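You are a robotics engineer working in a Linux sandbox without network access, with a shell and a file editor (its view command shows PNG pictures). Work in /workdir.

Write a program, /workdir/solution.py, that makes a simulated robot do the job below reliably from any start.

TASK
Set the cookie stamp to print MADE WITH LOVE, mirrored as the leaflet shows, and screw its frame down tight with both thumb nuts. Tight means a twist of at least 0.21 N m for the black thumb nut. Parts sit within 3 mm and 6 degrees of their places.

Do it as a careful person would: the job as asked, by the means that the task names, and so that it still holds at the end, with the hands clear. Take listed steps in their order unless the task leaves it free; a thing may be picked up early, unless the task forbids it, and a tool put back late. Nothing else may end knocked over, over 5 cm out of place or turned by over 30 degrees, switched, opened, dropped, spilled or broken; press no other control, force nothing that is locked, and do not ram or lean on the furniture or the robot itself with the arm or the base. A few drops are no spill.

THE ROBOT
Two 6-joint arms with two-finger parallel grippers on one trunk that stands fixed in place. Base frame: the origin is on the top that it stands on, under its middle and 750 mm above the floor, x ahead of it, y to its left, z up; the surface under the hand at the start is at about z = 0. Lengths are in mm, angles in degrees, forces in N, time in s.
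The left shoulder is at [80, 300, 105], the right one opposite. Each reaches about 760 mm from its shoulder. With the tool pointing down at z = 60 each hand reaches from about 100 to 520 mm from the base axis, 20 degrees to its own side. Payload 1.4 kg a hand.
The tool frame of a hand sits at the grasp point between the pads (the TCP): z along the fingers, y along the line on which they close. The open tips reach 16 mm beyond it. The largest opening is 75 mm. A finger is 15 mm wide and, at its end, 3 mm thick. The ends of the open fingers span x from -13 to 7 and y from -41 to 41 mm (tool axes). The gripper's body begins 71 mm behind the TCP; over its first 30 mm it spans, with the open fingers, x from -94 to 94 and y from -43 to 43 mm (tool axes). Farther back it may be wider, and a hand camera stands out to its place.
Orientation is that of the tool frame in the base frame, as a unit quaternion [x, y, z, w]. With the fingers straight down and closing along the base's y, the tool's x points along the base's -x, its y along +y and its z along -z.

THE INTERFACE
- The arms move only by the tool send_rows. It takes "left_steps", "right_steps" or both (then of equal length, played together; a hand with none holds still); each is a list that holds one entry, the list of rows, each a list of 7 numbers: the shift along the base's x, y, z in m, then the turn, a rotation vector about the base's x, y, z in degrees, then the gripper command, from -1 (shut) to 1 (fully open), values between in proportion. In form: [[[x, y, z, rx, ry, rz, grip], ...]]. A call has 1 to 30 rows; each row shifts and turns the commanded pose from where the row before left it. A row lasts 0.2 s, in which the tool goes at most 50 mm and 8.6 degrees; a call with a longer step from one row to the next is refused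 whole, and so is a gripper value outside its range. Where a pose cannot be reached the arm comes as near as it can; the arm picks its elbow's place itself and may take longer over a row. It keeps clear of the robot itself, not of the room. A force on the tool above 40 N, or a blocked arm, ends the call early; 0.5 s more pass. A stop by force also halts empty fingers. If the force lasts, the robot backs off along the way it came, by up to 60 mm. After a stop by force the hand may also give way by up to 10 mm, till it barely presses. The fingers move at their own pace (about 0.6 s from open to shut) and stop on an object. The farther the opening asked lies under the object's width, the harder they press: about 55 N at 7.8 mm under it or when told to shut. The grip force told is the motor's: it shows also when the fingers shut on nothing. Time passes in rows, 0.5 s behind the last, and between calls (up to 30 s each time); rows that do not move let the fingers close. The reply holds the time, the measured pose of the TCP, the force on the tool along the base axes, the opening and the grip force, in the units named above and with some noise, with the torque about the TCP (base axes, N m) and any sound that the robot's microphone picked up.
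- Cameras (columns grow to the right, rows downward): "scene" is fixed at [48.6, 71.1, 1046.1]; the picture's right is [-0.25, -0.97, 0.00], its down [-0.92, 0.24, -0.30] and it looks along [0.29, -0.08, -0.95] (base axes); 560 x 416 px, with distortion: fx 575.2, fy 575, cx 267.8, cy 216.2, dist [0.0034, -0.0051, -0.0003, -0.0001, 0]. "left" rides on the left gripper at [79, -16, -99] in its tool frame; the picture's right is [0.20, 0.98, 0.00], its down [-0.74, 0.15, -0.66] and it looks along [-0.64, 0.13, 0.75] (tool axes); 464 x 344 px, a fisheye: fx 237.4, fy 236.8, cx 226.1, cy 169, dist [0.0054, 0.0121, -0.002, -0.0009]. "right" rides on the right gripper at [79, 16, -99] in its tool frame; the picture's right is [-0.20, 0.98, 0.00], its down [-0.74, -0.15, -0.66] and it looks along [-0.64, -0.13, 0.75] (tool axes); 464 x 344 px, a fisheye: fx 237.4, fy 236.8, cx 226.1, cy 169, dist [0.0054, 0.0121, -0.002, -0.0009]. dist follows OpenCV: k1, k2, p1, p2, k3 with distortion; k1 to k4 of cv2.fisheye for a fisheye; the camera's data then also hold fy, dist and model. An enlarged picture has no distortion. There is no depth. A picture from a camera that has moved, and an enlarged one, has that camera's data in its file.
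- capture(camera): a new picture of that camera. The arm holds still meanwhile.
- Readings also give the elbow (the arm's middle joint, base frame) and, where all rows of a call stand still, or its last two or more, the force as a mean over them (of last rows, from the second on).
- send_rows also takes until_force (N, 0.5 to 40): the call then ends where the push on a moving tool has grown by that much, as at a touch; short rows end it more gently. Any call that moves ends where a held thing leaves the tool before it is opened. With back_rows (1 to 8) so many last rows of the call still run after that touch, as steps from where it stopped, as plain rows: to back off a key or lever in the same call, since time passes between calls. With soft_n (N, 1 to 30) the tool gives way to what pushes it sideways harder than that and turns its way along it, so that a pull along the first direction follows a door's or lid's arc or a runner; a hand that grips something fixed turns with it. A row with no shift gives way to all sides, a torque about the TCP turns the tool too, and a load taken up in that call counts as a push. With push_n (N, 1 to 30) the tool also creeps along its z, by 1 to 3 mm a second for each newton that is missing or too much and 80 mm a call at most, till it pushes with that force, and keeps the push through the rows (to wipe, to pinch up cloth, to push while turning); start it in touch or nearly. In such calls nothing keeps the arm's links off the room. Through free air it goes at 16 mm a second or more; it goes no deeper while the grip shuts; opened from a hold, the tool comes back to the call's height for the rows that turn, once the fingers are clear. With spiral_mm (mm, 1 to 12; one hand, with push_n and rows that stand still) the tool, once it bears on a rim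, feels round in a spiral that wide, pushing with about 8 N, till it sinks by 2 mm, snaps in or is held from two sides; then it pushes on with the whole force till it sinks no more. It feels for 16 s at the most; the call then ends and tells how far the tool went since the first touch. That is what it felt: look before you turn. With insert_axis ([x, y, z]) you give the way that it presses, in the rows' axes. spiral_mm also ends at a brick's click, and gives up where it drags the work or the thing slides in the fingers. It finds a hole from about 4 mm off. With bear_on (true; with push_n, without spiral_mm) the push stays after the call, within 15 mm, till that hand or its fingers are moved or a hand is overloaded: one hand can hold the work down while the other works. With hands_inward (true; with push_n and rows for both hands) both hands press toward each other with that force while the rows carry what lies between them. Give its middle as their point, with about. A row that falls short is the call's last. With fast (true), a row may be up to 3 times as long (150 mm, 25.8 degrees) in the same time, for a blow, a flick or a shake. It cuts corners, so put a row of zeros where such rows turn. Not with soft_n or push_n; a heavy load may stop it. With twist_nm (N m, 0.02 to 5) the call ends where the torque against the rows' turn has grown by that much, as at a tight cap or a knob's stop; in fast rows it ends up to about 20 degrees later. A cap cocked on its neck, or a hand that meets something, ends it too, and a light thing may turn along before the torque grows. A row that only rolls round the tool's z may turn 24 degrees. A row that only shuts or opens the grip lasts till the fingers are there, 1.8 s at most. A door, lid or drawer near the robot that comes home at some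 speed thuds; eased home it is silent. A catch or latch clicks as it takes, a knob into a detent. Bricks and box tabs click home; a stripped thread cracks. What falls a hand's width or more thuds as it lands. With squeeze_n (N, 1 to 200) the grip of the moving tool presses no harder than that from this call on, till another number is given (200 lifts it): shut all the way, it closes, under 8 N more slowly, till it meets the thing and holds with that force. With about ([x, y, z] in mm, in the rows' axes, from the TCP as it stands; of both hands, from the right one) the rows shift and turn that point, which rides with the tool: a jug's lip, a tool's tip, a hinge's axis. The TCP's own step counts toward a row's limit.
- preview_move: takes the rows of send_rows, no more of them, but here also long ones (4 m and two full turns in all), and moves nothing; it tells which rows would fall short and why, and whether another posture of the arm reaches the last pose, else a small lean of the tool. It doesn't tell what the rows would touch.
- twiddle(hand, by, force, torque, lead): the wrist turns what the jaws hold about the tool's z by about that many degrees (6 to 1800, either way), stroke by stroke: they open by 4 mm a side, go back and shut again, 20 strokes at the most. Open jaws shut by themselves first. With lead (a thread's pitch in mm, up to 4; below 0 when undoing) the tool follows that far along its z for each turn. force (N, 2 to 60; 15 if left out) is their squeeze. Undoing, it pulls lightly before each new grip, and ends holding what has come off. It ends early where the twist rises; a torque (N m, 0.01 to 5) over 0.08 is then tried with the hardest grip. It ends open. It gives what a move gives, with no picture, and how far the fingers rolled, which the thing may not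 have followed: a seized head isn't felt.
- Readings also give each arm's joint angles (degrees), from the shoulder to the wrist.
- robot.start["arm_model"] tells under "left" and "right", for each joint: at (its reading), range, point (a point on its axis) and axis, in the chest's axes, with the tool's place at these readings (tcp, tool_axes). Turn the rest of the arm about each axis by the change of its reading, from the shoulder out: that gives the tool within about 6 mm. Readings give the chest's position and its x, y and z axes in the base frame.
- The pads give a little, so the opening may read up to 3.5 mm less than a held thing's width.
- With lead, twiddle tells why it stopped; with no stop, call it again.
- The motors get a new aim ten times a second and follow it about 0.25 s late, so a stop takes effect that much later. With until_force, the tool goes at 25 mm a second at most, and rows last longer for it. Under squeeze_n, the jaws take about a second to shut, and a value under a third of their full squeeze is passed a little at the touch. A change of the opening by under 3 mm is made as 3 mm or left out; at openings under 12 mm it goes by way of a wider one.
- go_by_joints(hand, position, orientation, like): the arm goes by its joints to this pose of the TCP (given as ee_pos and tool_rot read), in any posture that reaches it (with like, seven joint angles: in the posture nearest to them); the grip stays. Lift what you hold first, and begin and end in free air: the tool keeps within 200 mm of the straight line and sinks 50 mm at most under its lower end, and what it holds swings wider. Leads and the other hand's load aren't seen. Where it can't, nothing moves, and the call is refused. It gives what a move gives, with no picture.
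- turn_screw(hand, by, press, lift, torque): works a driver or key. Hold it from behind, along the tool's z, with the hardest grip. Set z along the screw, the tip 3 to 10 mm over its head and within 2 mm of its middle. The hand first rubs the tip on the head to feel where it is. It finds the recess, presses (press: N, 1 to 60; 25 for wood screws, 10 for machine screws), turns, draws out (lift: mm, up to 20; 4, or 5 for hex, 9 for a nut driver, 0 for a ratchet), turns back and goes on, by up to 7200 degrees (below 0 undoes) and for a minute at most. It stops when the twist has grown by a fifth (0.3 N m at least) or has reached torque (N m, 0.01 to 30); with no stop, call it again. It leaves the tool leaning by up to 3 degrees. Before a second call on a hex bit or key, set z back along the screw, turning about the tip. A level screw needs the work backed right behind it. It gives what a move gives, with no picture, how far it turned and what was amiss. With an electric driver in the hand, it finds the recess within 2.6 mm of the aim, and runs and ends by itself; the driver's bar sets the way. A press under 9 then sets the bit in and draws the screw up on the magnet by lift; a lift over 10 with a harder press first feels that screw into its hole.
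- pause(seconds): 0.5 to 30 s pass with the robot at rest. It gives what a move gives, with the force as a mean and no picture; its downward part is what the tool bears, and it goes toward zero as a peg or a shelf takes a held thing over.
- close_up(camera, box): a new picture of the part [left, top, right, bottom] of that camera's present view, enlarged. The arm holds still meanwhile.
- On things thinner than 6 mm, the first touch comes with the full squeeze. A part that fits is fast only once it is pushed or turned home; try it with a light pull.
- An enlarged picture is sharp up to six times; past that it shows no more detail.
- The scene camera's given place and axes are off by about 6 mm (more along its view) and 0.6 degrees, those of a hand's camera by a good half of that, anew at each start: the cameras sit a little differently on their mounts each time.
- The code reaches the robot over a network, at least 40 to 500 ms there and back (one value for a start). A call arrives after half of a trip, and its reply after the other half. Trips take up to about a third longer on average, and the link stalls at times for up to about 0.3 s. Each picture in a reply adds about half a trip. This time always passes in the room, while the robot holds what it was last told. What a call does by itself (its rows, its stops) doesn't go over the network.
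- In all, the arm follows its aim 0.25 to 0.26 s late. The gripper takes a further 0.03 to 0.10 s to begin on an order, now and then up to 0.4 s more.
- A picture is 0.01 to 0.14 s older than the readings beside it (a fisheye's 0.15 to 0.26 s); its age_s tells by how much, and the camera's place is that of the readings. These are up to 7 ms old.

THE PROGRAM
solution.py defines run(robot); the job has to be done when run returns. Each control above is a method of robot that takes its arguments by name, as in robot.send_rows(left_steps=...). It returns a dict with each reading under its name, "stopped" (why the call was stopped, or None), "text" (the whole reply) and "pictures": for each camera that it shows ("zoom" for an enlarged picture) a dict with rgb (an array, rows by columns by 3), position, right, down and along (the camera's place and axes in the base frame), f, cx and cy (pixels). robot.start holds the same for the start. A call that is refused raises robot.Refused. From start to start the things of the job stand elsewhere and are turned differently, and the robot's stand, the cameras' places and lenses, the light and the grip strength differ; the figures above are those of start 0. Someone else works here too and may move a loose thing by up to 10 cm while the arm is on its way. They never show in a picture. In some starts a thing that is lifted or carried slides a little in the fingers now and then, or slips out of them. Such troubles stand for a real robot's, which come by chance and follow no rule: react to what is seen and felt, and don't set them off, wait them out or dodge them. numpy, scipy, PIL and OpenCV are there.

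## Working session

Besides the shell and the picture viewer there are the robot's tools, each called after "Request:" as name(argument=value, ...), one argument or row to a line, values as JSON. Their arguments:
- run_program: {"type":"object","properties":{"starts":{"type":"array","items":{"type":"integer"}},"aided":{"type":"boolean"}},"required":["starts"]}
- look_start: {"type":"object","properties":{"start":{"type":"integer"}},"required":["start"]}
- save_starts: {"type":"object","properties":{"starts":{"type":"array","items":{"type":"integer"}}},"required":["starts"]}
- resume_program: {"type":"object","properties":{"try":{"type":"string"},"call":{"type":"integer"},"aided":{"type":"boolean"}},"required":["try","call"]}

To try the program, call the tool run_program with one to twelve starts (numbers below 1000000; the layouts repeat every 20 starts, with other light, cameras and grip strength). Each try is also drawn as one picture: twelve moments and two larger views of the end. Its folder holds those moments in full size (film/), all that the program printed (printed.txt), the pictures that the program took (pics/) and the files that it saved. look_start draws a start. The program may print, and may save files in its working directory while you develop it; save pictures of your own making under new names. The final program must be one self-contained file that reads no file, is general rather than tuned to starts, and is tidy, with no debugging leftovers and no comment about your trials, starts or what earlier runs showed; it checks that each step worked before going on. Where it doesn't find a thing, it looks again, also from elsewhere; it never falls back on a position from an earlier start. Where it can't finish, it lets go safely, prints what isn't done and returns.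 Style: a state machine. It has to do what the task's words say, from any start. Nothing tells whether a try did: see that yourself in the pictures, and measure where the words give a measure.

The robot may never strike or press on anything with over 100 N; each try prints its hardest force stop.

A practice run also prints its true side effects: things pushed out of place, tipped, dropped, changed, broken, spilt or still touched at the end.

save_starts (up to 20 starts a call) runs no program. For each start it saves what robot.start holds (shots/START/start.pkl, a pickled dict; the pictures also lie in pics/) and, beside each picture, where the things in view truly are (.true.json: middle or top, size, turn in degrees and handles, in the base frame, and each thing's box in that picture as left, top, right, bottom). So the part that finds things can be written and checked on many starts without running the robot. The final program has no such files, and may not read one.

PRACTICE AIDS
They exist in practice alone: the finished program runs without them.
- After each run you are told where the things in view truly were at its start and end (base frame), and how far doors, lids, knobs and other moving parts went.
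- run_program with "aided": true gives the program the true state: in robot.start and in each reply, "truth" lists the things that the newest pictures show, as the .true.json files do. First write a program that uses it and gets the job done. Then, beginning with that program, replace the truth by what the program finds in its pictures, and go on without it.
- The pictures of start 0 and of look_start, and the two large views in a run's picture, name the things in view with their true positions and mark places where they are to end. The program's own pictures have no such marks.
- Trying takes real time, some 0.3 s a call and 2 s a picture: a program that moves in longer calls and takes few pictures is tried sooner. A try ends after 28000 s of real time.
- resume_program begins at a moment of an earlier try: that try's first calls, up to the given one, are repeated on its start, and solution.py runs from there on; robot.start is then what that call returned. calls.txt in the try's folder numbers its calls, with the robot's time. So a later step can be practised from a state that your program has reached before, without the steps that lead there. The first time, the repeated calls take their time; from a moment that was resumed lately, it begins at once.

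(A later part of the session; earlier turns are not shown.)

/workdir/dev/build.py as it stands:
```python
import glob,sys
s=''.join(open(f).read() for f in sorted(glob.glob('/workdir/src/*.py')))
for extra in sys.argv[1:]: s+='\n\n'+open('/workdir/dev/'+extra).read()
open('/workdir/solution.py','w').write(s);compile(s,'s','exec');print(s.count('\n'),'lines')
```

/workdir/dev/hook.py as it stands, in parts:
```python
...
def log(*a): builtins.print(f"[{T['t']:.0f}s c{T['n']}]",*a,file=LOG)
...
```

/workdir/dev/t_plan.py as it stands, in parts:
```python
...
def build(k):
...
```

```bash
cd /workdir
sed -n 1,200p runs/012_start1/log.txt | cut -c1-170 | awk 'NR>=22' | head -110
```

```text
[29s c21]     fit#12 block 0.91/831 [ 274.9 -110.    17.5] yaw -126.9 lean 2.2
[31s c22]   call send_rows None ["right hand out of reach, approached as far as the arm can: row 4 (row 4: the arm would meet the robot's body; short by 2.0 mm and 4.0 de
[32s c23]   call send_rows None ["right joints allow a turn about the tool's z of: [140.0, 0.0]"]
[32s c24]     fit#13 block 1.00/741 [ 274.3 -110.    17.9] yaw -126.8 lean 2.1
[36s c25]   call send_rows None ["right joints allow a turn about the tool's z of: [120.0, -120.0]"]
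[43s c26]   call send_rows None ["left joints allow a turn about the tool's z of: [40.0, -200.0]"]
[46s c27]   call send_rows None ["left joints allow a turn about the tool's z of: [20.0, -220.0]"]
[46s c29]     fit#14 block 1.00/798 [ 266.  -122.3   42.8] yaw -128.8 lean 3.2
[50s c30]   call send_rows None ["left joints allow a turn about the tool's z of: [20.0, -220.0]"]
[50s c31]     fit#15 fingers 0.95/406 [-0.2 -0.8 -3.7] yaw -0.0 lean 0.0
[50s c32]     fit#16 block 0.29/872 [ 267.9 -128.6    6.2] yaw -128.6 lean 2.4
[50s c32]     fit#17 block 0.67/843 [ 270.  -115.5   46.4] yaw -128.2 lean 3.6
[57s c33]   call send_rows None ["left joints allow a turn about the tool's z of: [20.0, -30.0]"]
[57s c34]     fit#18 block 1.00/671 [ 265.  -121.1   32.3] yaw -129.3 lean 2.6
[64s c35]   call send_rows None ["left joints allow a turn about the tool's z of: [120.0, -120.0]"]
[64s c36]     fit#19 block 0.25/799 [ 259.9 -111.    30.7] yaw -123.4 lean 7.6
[64s c36]     fit#20 block 0.99/794 [ 268.6 -119.8   36.6] yaw -128.7 lean 3.8
[70s c37]   call send_rows None ["left joints allow a turn about the tool's z of: [120.0, -120.0]"]
[70s c38]     fit#21 block 0.89/784 [ 268.3 -118.3   29.7] yaw -129.1 lean 3.4
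[76s c39]   call send_rows None ["left joints allow a turn about the tool's z of: [150.0, -90.0]"]
[76s c40]     fit#22 block 0.24/773 [ 254.4 -108.5   35.6] yaw -124.5 lean 5.0
[76s c40]     fit#23 block 0.98/789 [ 270.7 -118.6   39.8] yaw -128.2 lean 4.0
[81s c41]   call send_rows None ["left joints allow a turn about the tool's z of: [30.0, -20.0]"]
[81s c42]     fit#24 block 1.00/665 [ 265.7 -115.4   29.2] yaw -129.3 lean 2.8
[87s c43]   call send_rows None ["left joints allow a turn about the tool's z of: [220.0, -20.0]"]
[87s c44]     fit#25 block 0.30/856 [ 284.6 -107.6    4.6] yaw -127.1 lean 2.6
[87s c44]     fit#26 block 1.00/811 [ 270.6 -116.7   41.9] yaw -127.8 lean 4.1
[92s c45]   call send_rows None ["left joints allow a turn about the tool's z of: [220.0, -20.0]"]
[92s c46]     fit#27 block 0.96/787 [ 269.5 -120.    36. ] yaw -128.8 lean 3.6
[92s c46] left offsets [ 2.4  0.5  0.7  2.  -0.8  1.1] [-0.6 -0.7 -4.4] [ 0.4 -2.   2.9  0.2  0.2  0.2]
[92s c46] right offsets [ 0.4  0.2 -0.3 -1.3  1.4 -0.5] [-0.4 -0.3 -2.3] [-3.2 -0.1  2.5 -0.2  0.1  0.1]
[92s c46] block [273.7 -98.7  28. ] -125.74710558417621
[95s c47]   call send_rows None ["left joints allow a turn about the tool's z of: [230.0, -10.0]"]
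[98s c49]   call send_rows None ["left joints allow a turn about the tool's z of: [230.0, -10.0]"]
[102s c51]   call send_rows None ["left joints allow a turn about the tool's z of: [230.0, -10.0]"]
[105s c53]   call send_rows None ["left joints allow a turn about the tool's z of: [240.0, -10.0]"]
[105s c54] overviews # 28
[105s c54]     fit#29 tray 0.88/370 [338.7 193.8   1. ] yaw -88.2 lean 0.3
[110s c55]   call send_rows None ["left joints allow a turn about the tool's z of: [220.0, -30.0]"]
[110s c56]     fit#30 tile with its letter hidden 0.97/187 [294.6 343.5  -1.2] yaw 2.0 lean 0.5
[113s c57]   call send_rows None ["left joints allow a turn about the tool's z of: [220.0, -30.0]"]
[113s c58]     fit#31 tile with its letter hidden 0.99/177 [234.4 330.7   1.6] yaw 57.6 lean 0.7
[116s c59]   call send_rows None ["left joints allow a turn about the tool's z of: [220.0, -20.0]"]
[116s c60]     fit#32 tile with its letter hidden 0.97/167 [332.9 291.2   3.2] yaw 91.4 lean 1.4
[119s c61]   call send_rows None ["left joints allow a turn about the tool's z of: [220.0, -20.0]"]
[119s c62]     fit#33 tile with its letter hidden 0.99/156 [342.3 260.5   3.4] yaw 95.2 lean 0.6
[122s c63]   call send_rows None ["left joints allow a turn about the tool's z of: [220.0, -20.0]"]
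[122s c64]     fit#34 tile with its letter hidden 0.97/173 [385.  243.8   2.6] yaw 91.5 lean 1.1
[125s c65]   call send_rows None ["left joints allow a turn about the tool's z of: [220.0, -20.0]"]
[125s c66]     fit#35 tile with its letter hidden 1.00/144 [437.7 270.2  -1.7] yaw 1.0 lean 0.6
[128s c67]   call send_rows None ["left joints allow a turn about the tool's z of: [220.0, -20.0]"]
[128s c68]     fit#36 tile with its letter hidden 0.98/177 [371.1 190.9   3.5] yaw 35.9 lean 0.8
[131s c69]   call send_rows None ["left joints allow a turn about the tool's z of: [220.0, -30.0]"]
[131s c70]     fit#37 tile with its letter hidden 0.99/157 [319.3 211.3   3.7] yaw 99.7 lean 1.1
[134s c71]   call send_rows None ["left joints allow a turn about the tool's z of: [220.0, -20.0]"]
[134s c72]     fit#38 tile with its letter hidden 0.99/155 [334.7 170.2   3.3] yaw 94.8 lean 0.9
[137s c73]   call send_rows None ["left joints allow a turn about the tool's z of: [220.0, -30.0]"]
[137s c74]     fit#39 tile with its letter hidden 0.99/162 [272.1 153.3   4. ] yaw 111.4 lean 1.3
[140s c75]   call send_rows None ["left joints allow a turn about the tool's z of: [220.0, -30.0]"]
[140s c76]     fit#40 tile with its letter hidden 0.97/179 [237.8 187.4   0.9] yaw 17.2 lean 0.7
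[143s c77]   call send_rows None ["left joints allow a turn about the tool's z of: [220.0, -20.0]"]
[143s c78]     fit#41 tile with its letter hidden 0.99/155 [271.8  93.    4.1] yaw 57.4 lean 1.0
[146s c79]   call send_rows None ["left joints allow a turn about the tool's z of: [220.0, -20.0]"]
[146s c80]     fit#42 tile with its letter hidden 1.00/179 [382.1 136.8   3.4] yaw 2.6 lean 0.9
[149s c81]   call send_rows None ["left joints allow a turn about the tool's z of: [220.0, -20.0]"]
[149s c82]     fit#43 tile with its letter hidden 0.97/158 [438.1 171.9  -1.9] yaw 102.0 lean 0.5
[152s c83]   call send_rows None ["left joints allow a turn about the tool's z of: [220.0, -20.0]"]
[152s c84]     fit#44 tile with its letter hidden 1.00/157 [390.2  96.8   3.4] yaw 91.2 lean 0.9
[152s c84] things block[274, -99, 22] tray[339, 194, 6] leaflet[590, -64, 113]30 tile O[295, 343, 11] tile I[234, 331, 12] tile K[333, 291, 15] tile A[342, 260, 16] tile 
[157s c85]   call send_rows None ["left joints allow a turn about the tool's z of: [120.0, -120.0]"]
[161s c86]   call send_rows None ["right joints allow a turn about the tool's z of: [80.0, -160.0]"]
[167s c88]   call send_rows None ["right joints allow a turn about the tool's z of: [10.0, -230.0]"]
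[170s c90]   call send_rows None ["right joints allow a turn about the tool's z of: [10.0, -230.0]"]
[173s c92]   call send_rows None ["right joints allow a turn about the tool's z of: [10.0, -240.0]"]
[173s c93] overviews # 45
[173s c93]     fit#46 board 0.61/470 [ 352.8 -373.     0.2] yaw -94.5 lean 0.9
[179s c94]   call send_rows None ["right joints allow a turn about the tool's z of: [20.0, -220.0]"]
[179s c95]     fit#47 frame 1.00/568 [ 389.8 -376.5   12.3] yaw -94.4 lean 0.5
[183s c96]   call send_rows None ["right joints allow a turn about the tool's z of: [20.0, -220.0]"]
[190s c98]   call send_rows None ["right joints allow a turn about the tool's z of: [120.0, -120.0]"]
[190s c99]     fit#48 thumb nut 0.93/391 [ 276.  -481.2   26.7] yaw -52.7 lean 0.4
[194s c100]   call send_rows None ["right joints allow a turn about the tool's z of: [90.0, -150.0]"]
[200s c102]   call send_rows None ["right joints allow a turn about the tool's z of: [230.0, -10.0]"]
[200s c103]     fit#49 thumb nut 0.92/396 [ 286.7 -301.9   26.4] yaw 4.3 lean 2.2
[200s c103] things block[274, -99, 22] tray[339, 194, 6] leaflet[590, -64, 113]30 tile O[295, 343, 11] tile I[234, 331, 12] tile K[333, 291, 15] tile A[342, 260, 16] tile
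[200s c103] STATE 103
[200s c103] PICK tile E [272.1 153.3   3.9] 15 left (13.7, [-0.02, 0.01, -1.0]) cpu 21
[208s c104]   call send_rows None ["right joints allow a turn about the tool's z of: [120.0, -120.0]"]
[209s c105]   call send_rows None ["right joints allow a turn about the tool's z of: [120.0, -120.0]"]
[214s c106]   call send_rows None ["left joints allow a turn about the tool's z of: [90.0, -160.0]"]
[217s c107]   call send_rows None ["left joints allow a turn about the tool's z of: [90.0, -160.0]"]
[217s c107]     settle left [ 2.6 -3.9  5.9  0.4  1.2  0.9] F [ 0.2  0.8 -0.6]
[217s c108]     fit#50 tile E 0.83/263 [270.2 153.    5. ] yaw -68.8 lean 0.7
[221s c109]   call send_rows None ["left joints allow a turn about the tool's z of: [90.0, -160.0]"]
[221s c109]     settle left [ 1.  -0.4  0.6  0.1 -0.   0.3] F [-0.5  0.9 -0.2]
[223s c110]   call send_rows None ["left joints allow a turn about the tool's z of: [90.0, -160.0]"]
[223s c110]     grip (0, 25) 13.3 tool [269.3 155.3  33.4] F [-1.6  1.8 -0.9]
[225s c111]   call send_rows None ["left joints allow a turn about the tool's z of: [90.0, -160.0]"]
[225s c112]     fit#51 tile E 0.81/104 [270.1 153.   36.5] yaw -68.9 lean 1.7
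[225s c112]     held vs grasp [-0.3 -0.  -0.8 -0.1  2.7 -0.2]
[232s c113]   call send_rows None ["left joints allow a turn about the tool's z of: [50.0, 0.0]"]
[236s c114]   call send_rows None ["left joints allow a turn about the tool's z of: [50.0, 0.0]"]
[236s c114]     settle left [-2.   6.3  1.1 -0.8 -0.5  0.2] F [ 1.7 -3.6  0.5]
[236s c115]     fit#52 tile E 0.82/105 [324.1 -99.2  47.3] yaw -126.4 lean 1.2
[236s c115]     held vs grasp [-1.   0.1  0.6  0.   3.4  0.4]
[236s c116]     fit#53 block 1.00/588 [ 274.4 -100.7   31.4] yaw -126.0 lean 0.2
[240s c117]   call send_rows None ["left joints allow a turn about the tool's z of: [50.0, -20.0]"]
[240s c117]     settle left [ 3.4 -8.2  2.5  2.3  1.1  0.1] F [ 0.3 -0.4 -1.2]
[240s c118]     fit#54 tile E 0.81/107 [316.1 -86.4  31.2] yaw -125.8 lean 1.6
[240s c118]     held vs grasp [-0.6  0.1  0.  -0.2  3.3 -0.1]
```

```bash
cd /workdir && wc -l src/*.py dev/*.py
```

```text
    15 src/00_head.py
    89 src/10_geometry.py
   214 src/20_shapes.py
   244 src/30_vision.py
    59 src/40_kinematics.py
    45 src/45_room.py
   237 src/50_arm.py
    49 src/60_calibration.py
   145 src/65_finding.py
   143 src/70_cell.py
   116 src/75_planning.py
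   144 src/80_survey.py
   123 src/85_handling.py
   135 src/90_job.py
    43 dev/blockgeo.py
    41 dev/blockpnp.py
     4 dev/build.py
    23 dev/errfit.py
    41 dev/errfit2.py
    43 dev/exp.py
    67 dev/hook.py
    37 dev/kin.py
    44 dev/lib.py
    11 dev/mont.py
    13 dev/t_block.py
    29 dev/t_fing.py
    38 dev/t_frame.py
    28 dev/t_furn.py
    24 dev/t_l4.py
    32 dev/t_letters.py
    19 dev/t_letters2.py
    34 dev/t_letters3.py
    28 dev/t_nut.py
    42 dev/t_plan.py
    22 dev/t_reach.py
     7 dev/v1.py
     8 dev/v2.py
    14 dev/v3.py
     6 dev/v4.py
    54 dev/x1.py
    26 dev/x2.py
  2536 total
```

```bash
cd /workdir && cat src/00_head.py src/10_geometry.py src/20_shapes.py
```

```text
"""Sets the cookie stamp to print MADE WITH LOVE and screws its frame down."""

import copy
import itertools
import math
from collections import Counter
from dataclasses import dataclass, field
from functools import cache, cached_property

import cv2
import numpy as np
from scipy.optimize import least_squares
from scipy.spatial import ConvexHull
from scipy.spatial.transform import Rotation

# ----------------------------------------------------------------------------------------------
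# Poses: 4 x 4 matrices, lengths in mm, angles in degrees
# ----------------------------------------------------------------------------------------------

inv = np.linalg.inv
norm = np.linalg.norm


def pose(rotation, position=(0, 0, 0)):
    out = np.eye(4)
    out[:3, :3] = rotation
    out[:3, 3] = position
    return out


def shift(x, y, z):
    return pose(np.eye(3), (x, y, z))


def turn(rx, ry, rz):
    """The pose that turns by a rotation vector."""
    return pose(cv2.Rodrigues(np.radians(np.array([rx, ry, rz], float)))[0])


def spin(angle):
    return turn(0, 0, angle)


def displacement(six):
    return shift(*six[:3]) @ turn(*six[3:])


def rotation_vector(matrix):
    return Rotation.from_matrix(matrix[:3, :3]).as_rotvec(degrees=True)


def difference(a, b):
    """Shift and turn that lead from pose a to pose b, in the axes of a."""
    relative = inv(a) @ b
    return np.r_[relative[:3, 3], rotation_vector(relative)]


def apply(matrix, points):
    return np.asarray(points, float) @ matrix[:3, :3].T + matrix[:3, 3]


def wrap(angle, period=360.0):
    return (angle + period / 2) % period - period / 2


def bearing(vector):
    return math.degrees(math.atan2(vector[1], vector[0]))


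def heading(angle):
    return np.array([math.cos(math.radians(angle)), math.sin(math.radians(angle)), 0.0])


def yaw_of(matrix):
    return bearing(matrix[:3, 0])


def lean_of(matrix):
    """Angle between the pose's z and the vertical."""
    return math.degrees(math.acos(np.clip(matrix[2, 2], -1, 1)))


def levelled(matrix):
    return shift(*matrix[:3, 3]) @ spin(yaw_of(matrix))


def apart(a, b):
    """Level distance between two poses."""
    return norm(a[:2, 3] - b[:2, 3])


def nearest_turn(place, like, symmetry):
    """The same place of a symmetric thing, turned about its z to lie nearest to another pose."""
    return min((place @ spin(angle) for angle in range(0, 360, symmetry)), key=lambda other: -other[:3, 0] @ like[:3, 0])


def raised(tool, rise):
    """The tool pose moved up, though never along the line on which the fingers close."""
    up = np.array([0, 0, 1]) - tool[2, 1] * tool[:3, 1]
    return shift(*up * rise / up[2]) @ tool


DOWN = turn(0, 180, 0)  # the tool pointing down, its camera toward -x

# ----------------------------------------------------------------------------------------------
# The shapes of things. "parts" gives convex pieces with a label, in the order to paint them in.
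# "edges" names the borders between labels that show in a picture, with the tint that falls from
# the inside to the outside (None: any change). "solids" are what a hand has to keep clear of.
# ----------------------------------------------------------------------------------------------

BLOCKED = 255  # the label of what hides other things, and has no edges to go by
PINK, WOOD, DARK = (1, -2, 1), (0.5, 0.7, -1.2), (-0.5, -0.4, 0)
NOT_PINK, NOT_WOOD = (-1, 2, -1), (-0.5, -0.7, 1.2)


def rectangle(half_x, half_y, x=0.0, y=0.0):
    return np.array([[-1, -1], [1, -1], [1, 1], [-1, 1]]) * [half_x, half_y] + [x, y]


def circle(radius, x=0.0, y=0.0, corners=16):
    return np.array([heading(a)[:2] for a in np.arange(corners) * 360 / corners]) * radius + [x, y]


def prism(polygon, *heights):
    return np.vstack([np.c_[polygon, np.full(len(polygon), float(z))] for z in heights])


def rims(half_x, half_y, half_width, *heights):
    """Four walls along the sides of a rectangle."""
    return [prism(wall, *heights) for side in (-1, 1)
            for wall in (rectangle(half_width, half_y + half_width, side * half_x, 0),
                         rectangle(half_x + half_width, half_width, 0, side * half_y))]


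@dataclass(eq=False)
class Grasp:
    tool: np.ndarray  # in the axes of the thing
    width: float
    exact: bool  # fit for setting the thing into its place


def pinch(point, yaw, tilt, depth, forward=0.0):
    """A tool pose that closes along y turned by yaw, with the fingertips so deep past the point."""
    return shift(*point) @ spin(yaw) @ turn(0, tilt, 0) @ DOWN @ shift(forward, 0, depth - Fingers.TIP)


class Slab:
    """Something flat that lies on the table, with the origin in the middle of its underside."""

    spacing = 3.0

    def __init__(self, name, outline, height, tint, solids):
        self.name, self.outline, self.height, self.solids = name, outline, height, solids
        self.edges = {(1, 0): tint}

    def parts(self, eye):
        return [(prism(self.outline, 0, self.height), 1)]


TRAY = Slab("tray", rectangle(135, 87.5), 6.0, DARK, [prism(rectangle(135, 87.5), 0, 4), *rims(132, 84.5, 3, 0, 9)])
BOARD = Slab("board", rectangle(115, 100), 10.0, WOOD, [prism(rectangle(115, 100), 0, 10)])


class Leaflet:
    """Origin in the middle of its lower edge, z up the sheet, x through it."""

    name = "leaflet"
    LEAN, HALF_WIDTH, LENGTH = 30.5, 211.0, 304.0
    solids = [prism(rectangle(40, HALF_WIDTH, 40, 0), 0, LENGTH)]
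    edges = {(1, 0): None}
    spacing = 4.0

    def parts(self, eye):
        return [(prism(rectangle(0, self.HALF_WIDTH), 0, self.LENGTH), 1)]


class Block:
    """Origin in the middle of its top, x along the rows."""

    name = "block"
    HEIGHT, POCKET_DEPTH, STUD_HEIGHT, STUD_X = 28.0, 9.0, 16.0, 92.0
    OUTLINE = rectangle(110, 62.5)
    POCKETS = [(21.5 * (column - 1.5), 34.0 * (1 - row)) for row in range(3) for column in range(4)]
    FIGURE = [rectangle(9.5, 9.5, x, y) for x, y in POCKETS] + [OUTLINE]
    edges = {(3, 2): NOT_WOOD, (2, 0): WOOD, (2, 1): None, (4, 2): NOT_WOOD, (1, 0): WOOD}
    spacing = 2.0

    def __init__(self):
        studs = [np.vstack([prism(circle(3, x), 0, self.STUD_HEIGHT - 1), prism(circle(2, x), self.STUD_HEIGHT)])
                 for x in (-self.STUD_X, self.STUD_X)]
        self.solids = [prism(self.OUTLINE, -self.HEIGHT, 0), *studs]

    def parts(self, eye):
        return ([(self.solids[0], 1), (prism(self.OUTLINE, 0), 2)]
                + [(prism(pocket, 0), 3) for pocket in self.FIGURE[:-1]] + [(stud, 4) for stud in self.solids[1:]])


class Fingers:
    """Both fingers in the tool's axes."""

    TIP = 16.0
    # z, back edge, front edge, inner face and outer face (both from half the gap)
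    SECTIONS = [(16, -4.5, 7, -0.06, 2.83), (-8, -25.75, 6.7, 0.3, 7.3), (-38, -60, 7, 0, 23), (-60, -94, 7, 0, 27)]
    edges = {(1, 0): DARK}
    spacing = 0.7

    def __init__(self, gap):
        self.pieces = [np.array([[x, side * (gap / 2 + y), z] for z, *sizes in pair
                                 for x in sizes[:2] for y in sizes[2:]], float)
                       for pair in zip(self.SECTIONS, self.SECTIONS[1:]) for side in (-1, 1)]

    def parts(self, eye):
        return [(piece, BLOCKED) for piece in self.pieces[2:]] + [(piece, 1) for piece in self.pieces[:2]]


class Frame:
    """Origin in the middle of its plate's top, x toward an ear."""

    name = "frame"
    THICKNESS, WALL_HEIGHT, WALL_X, WALL_Y = 2.0, 19.0, 51.3, 54.5
    SQUEEZE, SYMMETRY, RESTS = 55, 180, [np.eye(4)]
    FIGURE = [rectangle(42.6, 7.57, 0, y) for y in (-34, 0, 34)]
    EARS = [np.array([[50, -31.3], [50, 31.3], [106.1, 13.1], [106.1, -13.1]]) * [side, 1] for side in (-1, 1)]
    edges = {(3, 1): WOOD, (2, 0): NOT_WOOD, (4, 2): WOOD}
    spacing = 1.5

    def __init__(self):
        self.walls = rims(self.WALL_X, self.WALL_Y, 2, -self.THICKNESS, self.WALL_HEIGHT)
        self.solids = self.walls + [prism(plate, -self.THICKNESS, 0)
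                                    for plate in (rectangle(self.WALL_X, self.WALL_Y), *self.EARS)]
        self.grasps = [Grasp(pinch((x * side, y * side, self.WALL_HEIGHT), yaw + flip, tilt, 12 - abs(tilt) / 10), 3, True)
                       for x, y, yaw in ((0, self.WALL_Y, 0), (self.WALL_X, 0, 90))
                       for side in (-1, 1) for flip in (0, 180) for tilt in (0, -10, -20, 10)]

    def parts(self, eye):
        return ([(prism(ear, 0), 2) for ear in self.EARS] + [(prism(rectangle(self.WALL_X, self.WALL_Y), 0), 1)]
                + [(prism(slot, 0), 3) for slot in self.FIGURE]
                + [(prism(circle(3.4, x), 0), 4) for x in (-Block.STUD_X, Block.STUD_X)]
                + [(wall, BLOCKED) for wall in self.walls])


class Nut:
    """Origin in the middle of its top, x toward a lobe."""

    name = "thumb nut"
    HEIGHT, KNOB, WIDTH = 15.0, 11.6, 24.4
    SQUEEZE, SYMMETRY, RESTS = 30, 60, [np.eye(4)]
    LOBES = [np.array([[0, 0]] + [heading(lobe + angle)[:2] * radius for angle, radius in
                                  ((-30, 12.04), (-10, 13.52), (-4, 13.9), (4, 13.9), (10, 13.52), (30, 12.04))])
             for lobe in range(0, 360, 60)]
    edges = {(1, 0): DARK, (2, 0): DARK, (2, 1): None, (3, 2): DARK}
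    spacing = 0.8

    def __init__(self):
        self.solids = [prism(circle(14), -self.KNOB, 0), prism(circle(9), -self.HEIGHT, -self.KNOB)]
        self.grasps = [Grasp(pinch((0, 0, -4), yaw, tilt, 4.5), self.WIDTH, tilt == 0)
                       for yaw in range(0, 360, 60) for tilt in range(-60, 61, 10)]

    def parts(self, eye):
        hub = [(self.solids[1], BLOCKED)]
        knob = [(prism(lobe, -self.KNOB, 0), 1) for lobe in self.LOBES]
        if eye[2] < 0:
            return knob + hub
        return hub + knob + [(prism(lobe, 0), 2) for lobe in self.LOBES] + [(prism(circle(3.54), 0), 3)]


class Tile:
    """Origin in the middle of its sole, x along the row, y toward the top of its letter."""

    FOOT_TOP, HEAD_TOP, HEIGHT = 9.1, 21.1, 24.2
    SQUEEZE = 25
    RESTS = [np.eye(4), turn(0, 90.5, 0), turn(0, -90.5, 0), turn(100, 0, 0), turn(-100, 0, 0), turn(180, 0, 0)]
    FOOT = np.vstack([prism(rectangle(7.5, 7.5), 0), prism(rectangle(9, 9), 2, FOOT_TOP)])
    HEAD = prism(rectangle(8.85, 6.85), FOOT_TOP, HEAD_TOP)
    FACE = prism(rectangle(6.8, 5.8), HEAD_TOP, HEIGHT)  # the room that any letter takes
    # The mirrored letters as seen from above: lines through x, y, x, y and so on.
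    STROKES = {
        "A": [(-5.2, -4.7, 0, 4.7, 5.2, -4.7), (-3.5, -1.6, 3.5, -1.6)],
        "D": [(4.7, 4.7, 0, 4.7, -3.2, 3.3, -4.5, 0, -3.2, -3.3, 0, -4.7, 4.7, -4.7, 4.7, 4.7)],
        "E": [(-4.7, 4.7, 4.7, 4.7, 4.7, -4.7, -4.7, -4.7), (4.7, 0, -2.6, 0)],
        "F": [(-4.7, 4.7, 4.7, 4.7, 4.7, -4.7), (4.7, 0, -2.6, 0)],
        "H": [(-4.7, 4.7, -4.7, -4.7), (4.7, 4.7, 4.7, -4.7), (-4.7, 0, 4.7, 0)],
        "I": [(0, 4.7, 0, -4.7)],
        "K": [(4.7, 4.7, 4.7, -4.7), (4.7, -0.7, -4.6, 4.7), (1.5, 1, -4.6, -4.7)],
        "L": [(4.2, 4.7, 4.2, -4.7, -4.2, -4.7)],
        "M": [(-5.8, -4.7, -5.8, 4.7, 0, -1.3, 5.8, 4.7, 5.8, -4.7)],
        "O": [(5.2, 0, 3.7, 3.3, 0, 4.7, -3.7, 3.3, -5.2, 0, -3.7, -3.3, 0, -4.7, 3.7, -3.3, 5.2, 0)],
        "T": [(-5.2, 4.7, 5.2, 4.7), (0, 4.7, 0, -4.7)],
        "V": [(-5.2, 4.7, 0, -4.7, 5.2, 4.7)],
        "Y": [(-5.2, 4.7, 0, 0, 5.2, 4.7), (0, 0, 0, -4.7)],
    }
    edges = {(1, 0): PINK, (2, 0): PINK, (3, 0): PINK, (4, 0): PINK, (2, 1): None, (4, 3): None,
             (5, 4): NOT_PINK, (6, 4): NOT_PINK}
    spacing = 0.7

    def __init__(self, letter=None, sunk=False):
        self.solids = [self.HEAD, self.FACE] if sunk else [self.FOOT, self.HEAD, self.FACE]
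        self.foot_label = BLOCKED if sunk else 1
        self.letter, self.name = letter, f"tile {letter or 'with its letter hidden'}"
        self.SYMMETRY = 180 if letter in ("H", "I", "O", None) else 360
        lines = [np.reshape(line, (-1, 2)) for line in self.STROKES.get(letter, [])]
        strokes = [np.vstack([circle(1.05, *a, 8), circle(1.05, *b, 8)]) for line in lines for a, b in zip(line, line[1:])]
        self.sides = [(prism(stroke, self.HEAD_TOP, self.HEIGHT), 5) for stroke in strokes] or [(self.FACE, BLOCKED)]
        self.tops = [(prism(stroke, self.HEIGHT), 6) for stroke in strokes]
        around = range(-180, 180, 10)
        self.grasps = (
            [Grasp(pinch((0, 0, 17 + max(tilt / 20, -tilt / 10)), yaw, tilt, 4, 1.5), 13.7, True)
             for yaw in (0, 180) for tilt in range(-30, 21, 10)]
            + [Grasp(pinch((0, 0, 12), yaw, tilt, 2.5, -2), 17.8, False) for yaw in (-90, 90) for tilt in around]
            + [Grasp(pinch((0, 0, 6.5), yaw, tilt, 2.5, -2), 18.0, False) for yaw in (0, 180) for tilt in around
               if abs(tilt) > 30])

    def parts(self, eye):
        foot = [(self.FOOT, self.foot_label)] + [(self.FOOT[-4:], 2)] * int(eye[2] > self.FOOT_TOP)
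        head = [(self.HEAD, 3)] + [(self.HEAD[-4:], 4)] * int(eye[2] > self.HEAD_TOP)
        if eye[2] > self.HEIGHT:
            return foot + head + self.sides + self.tops
        return self.sides + (foot + head if eye[2] > self.FOOT_TOP else head + foot)
```

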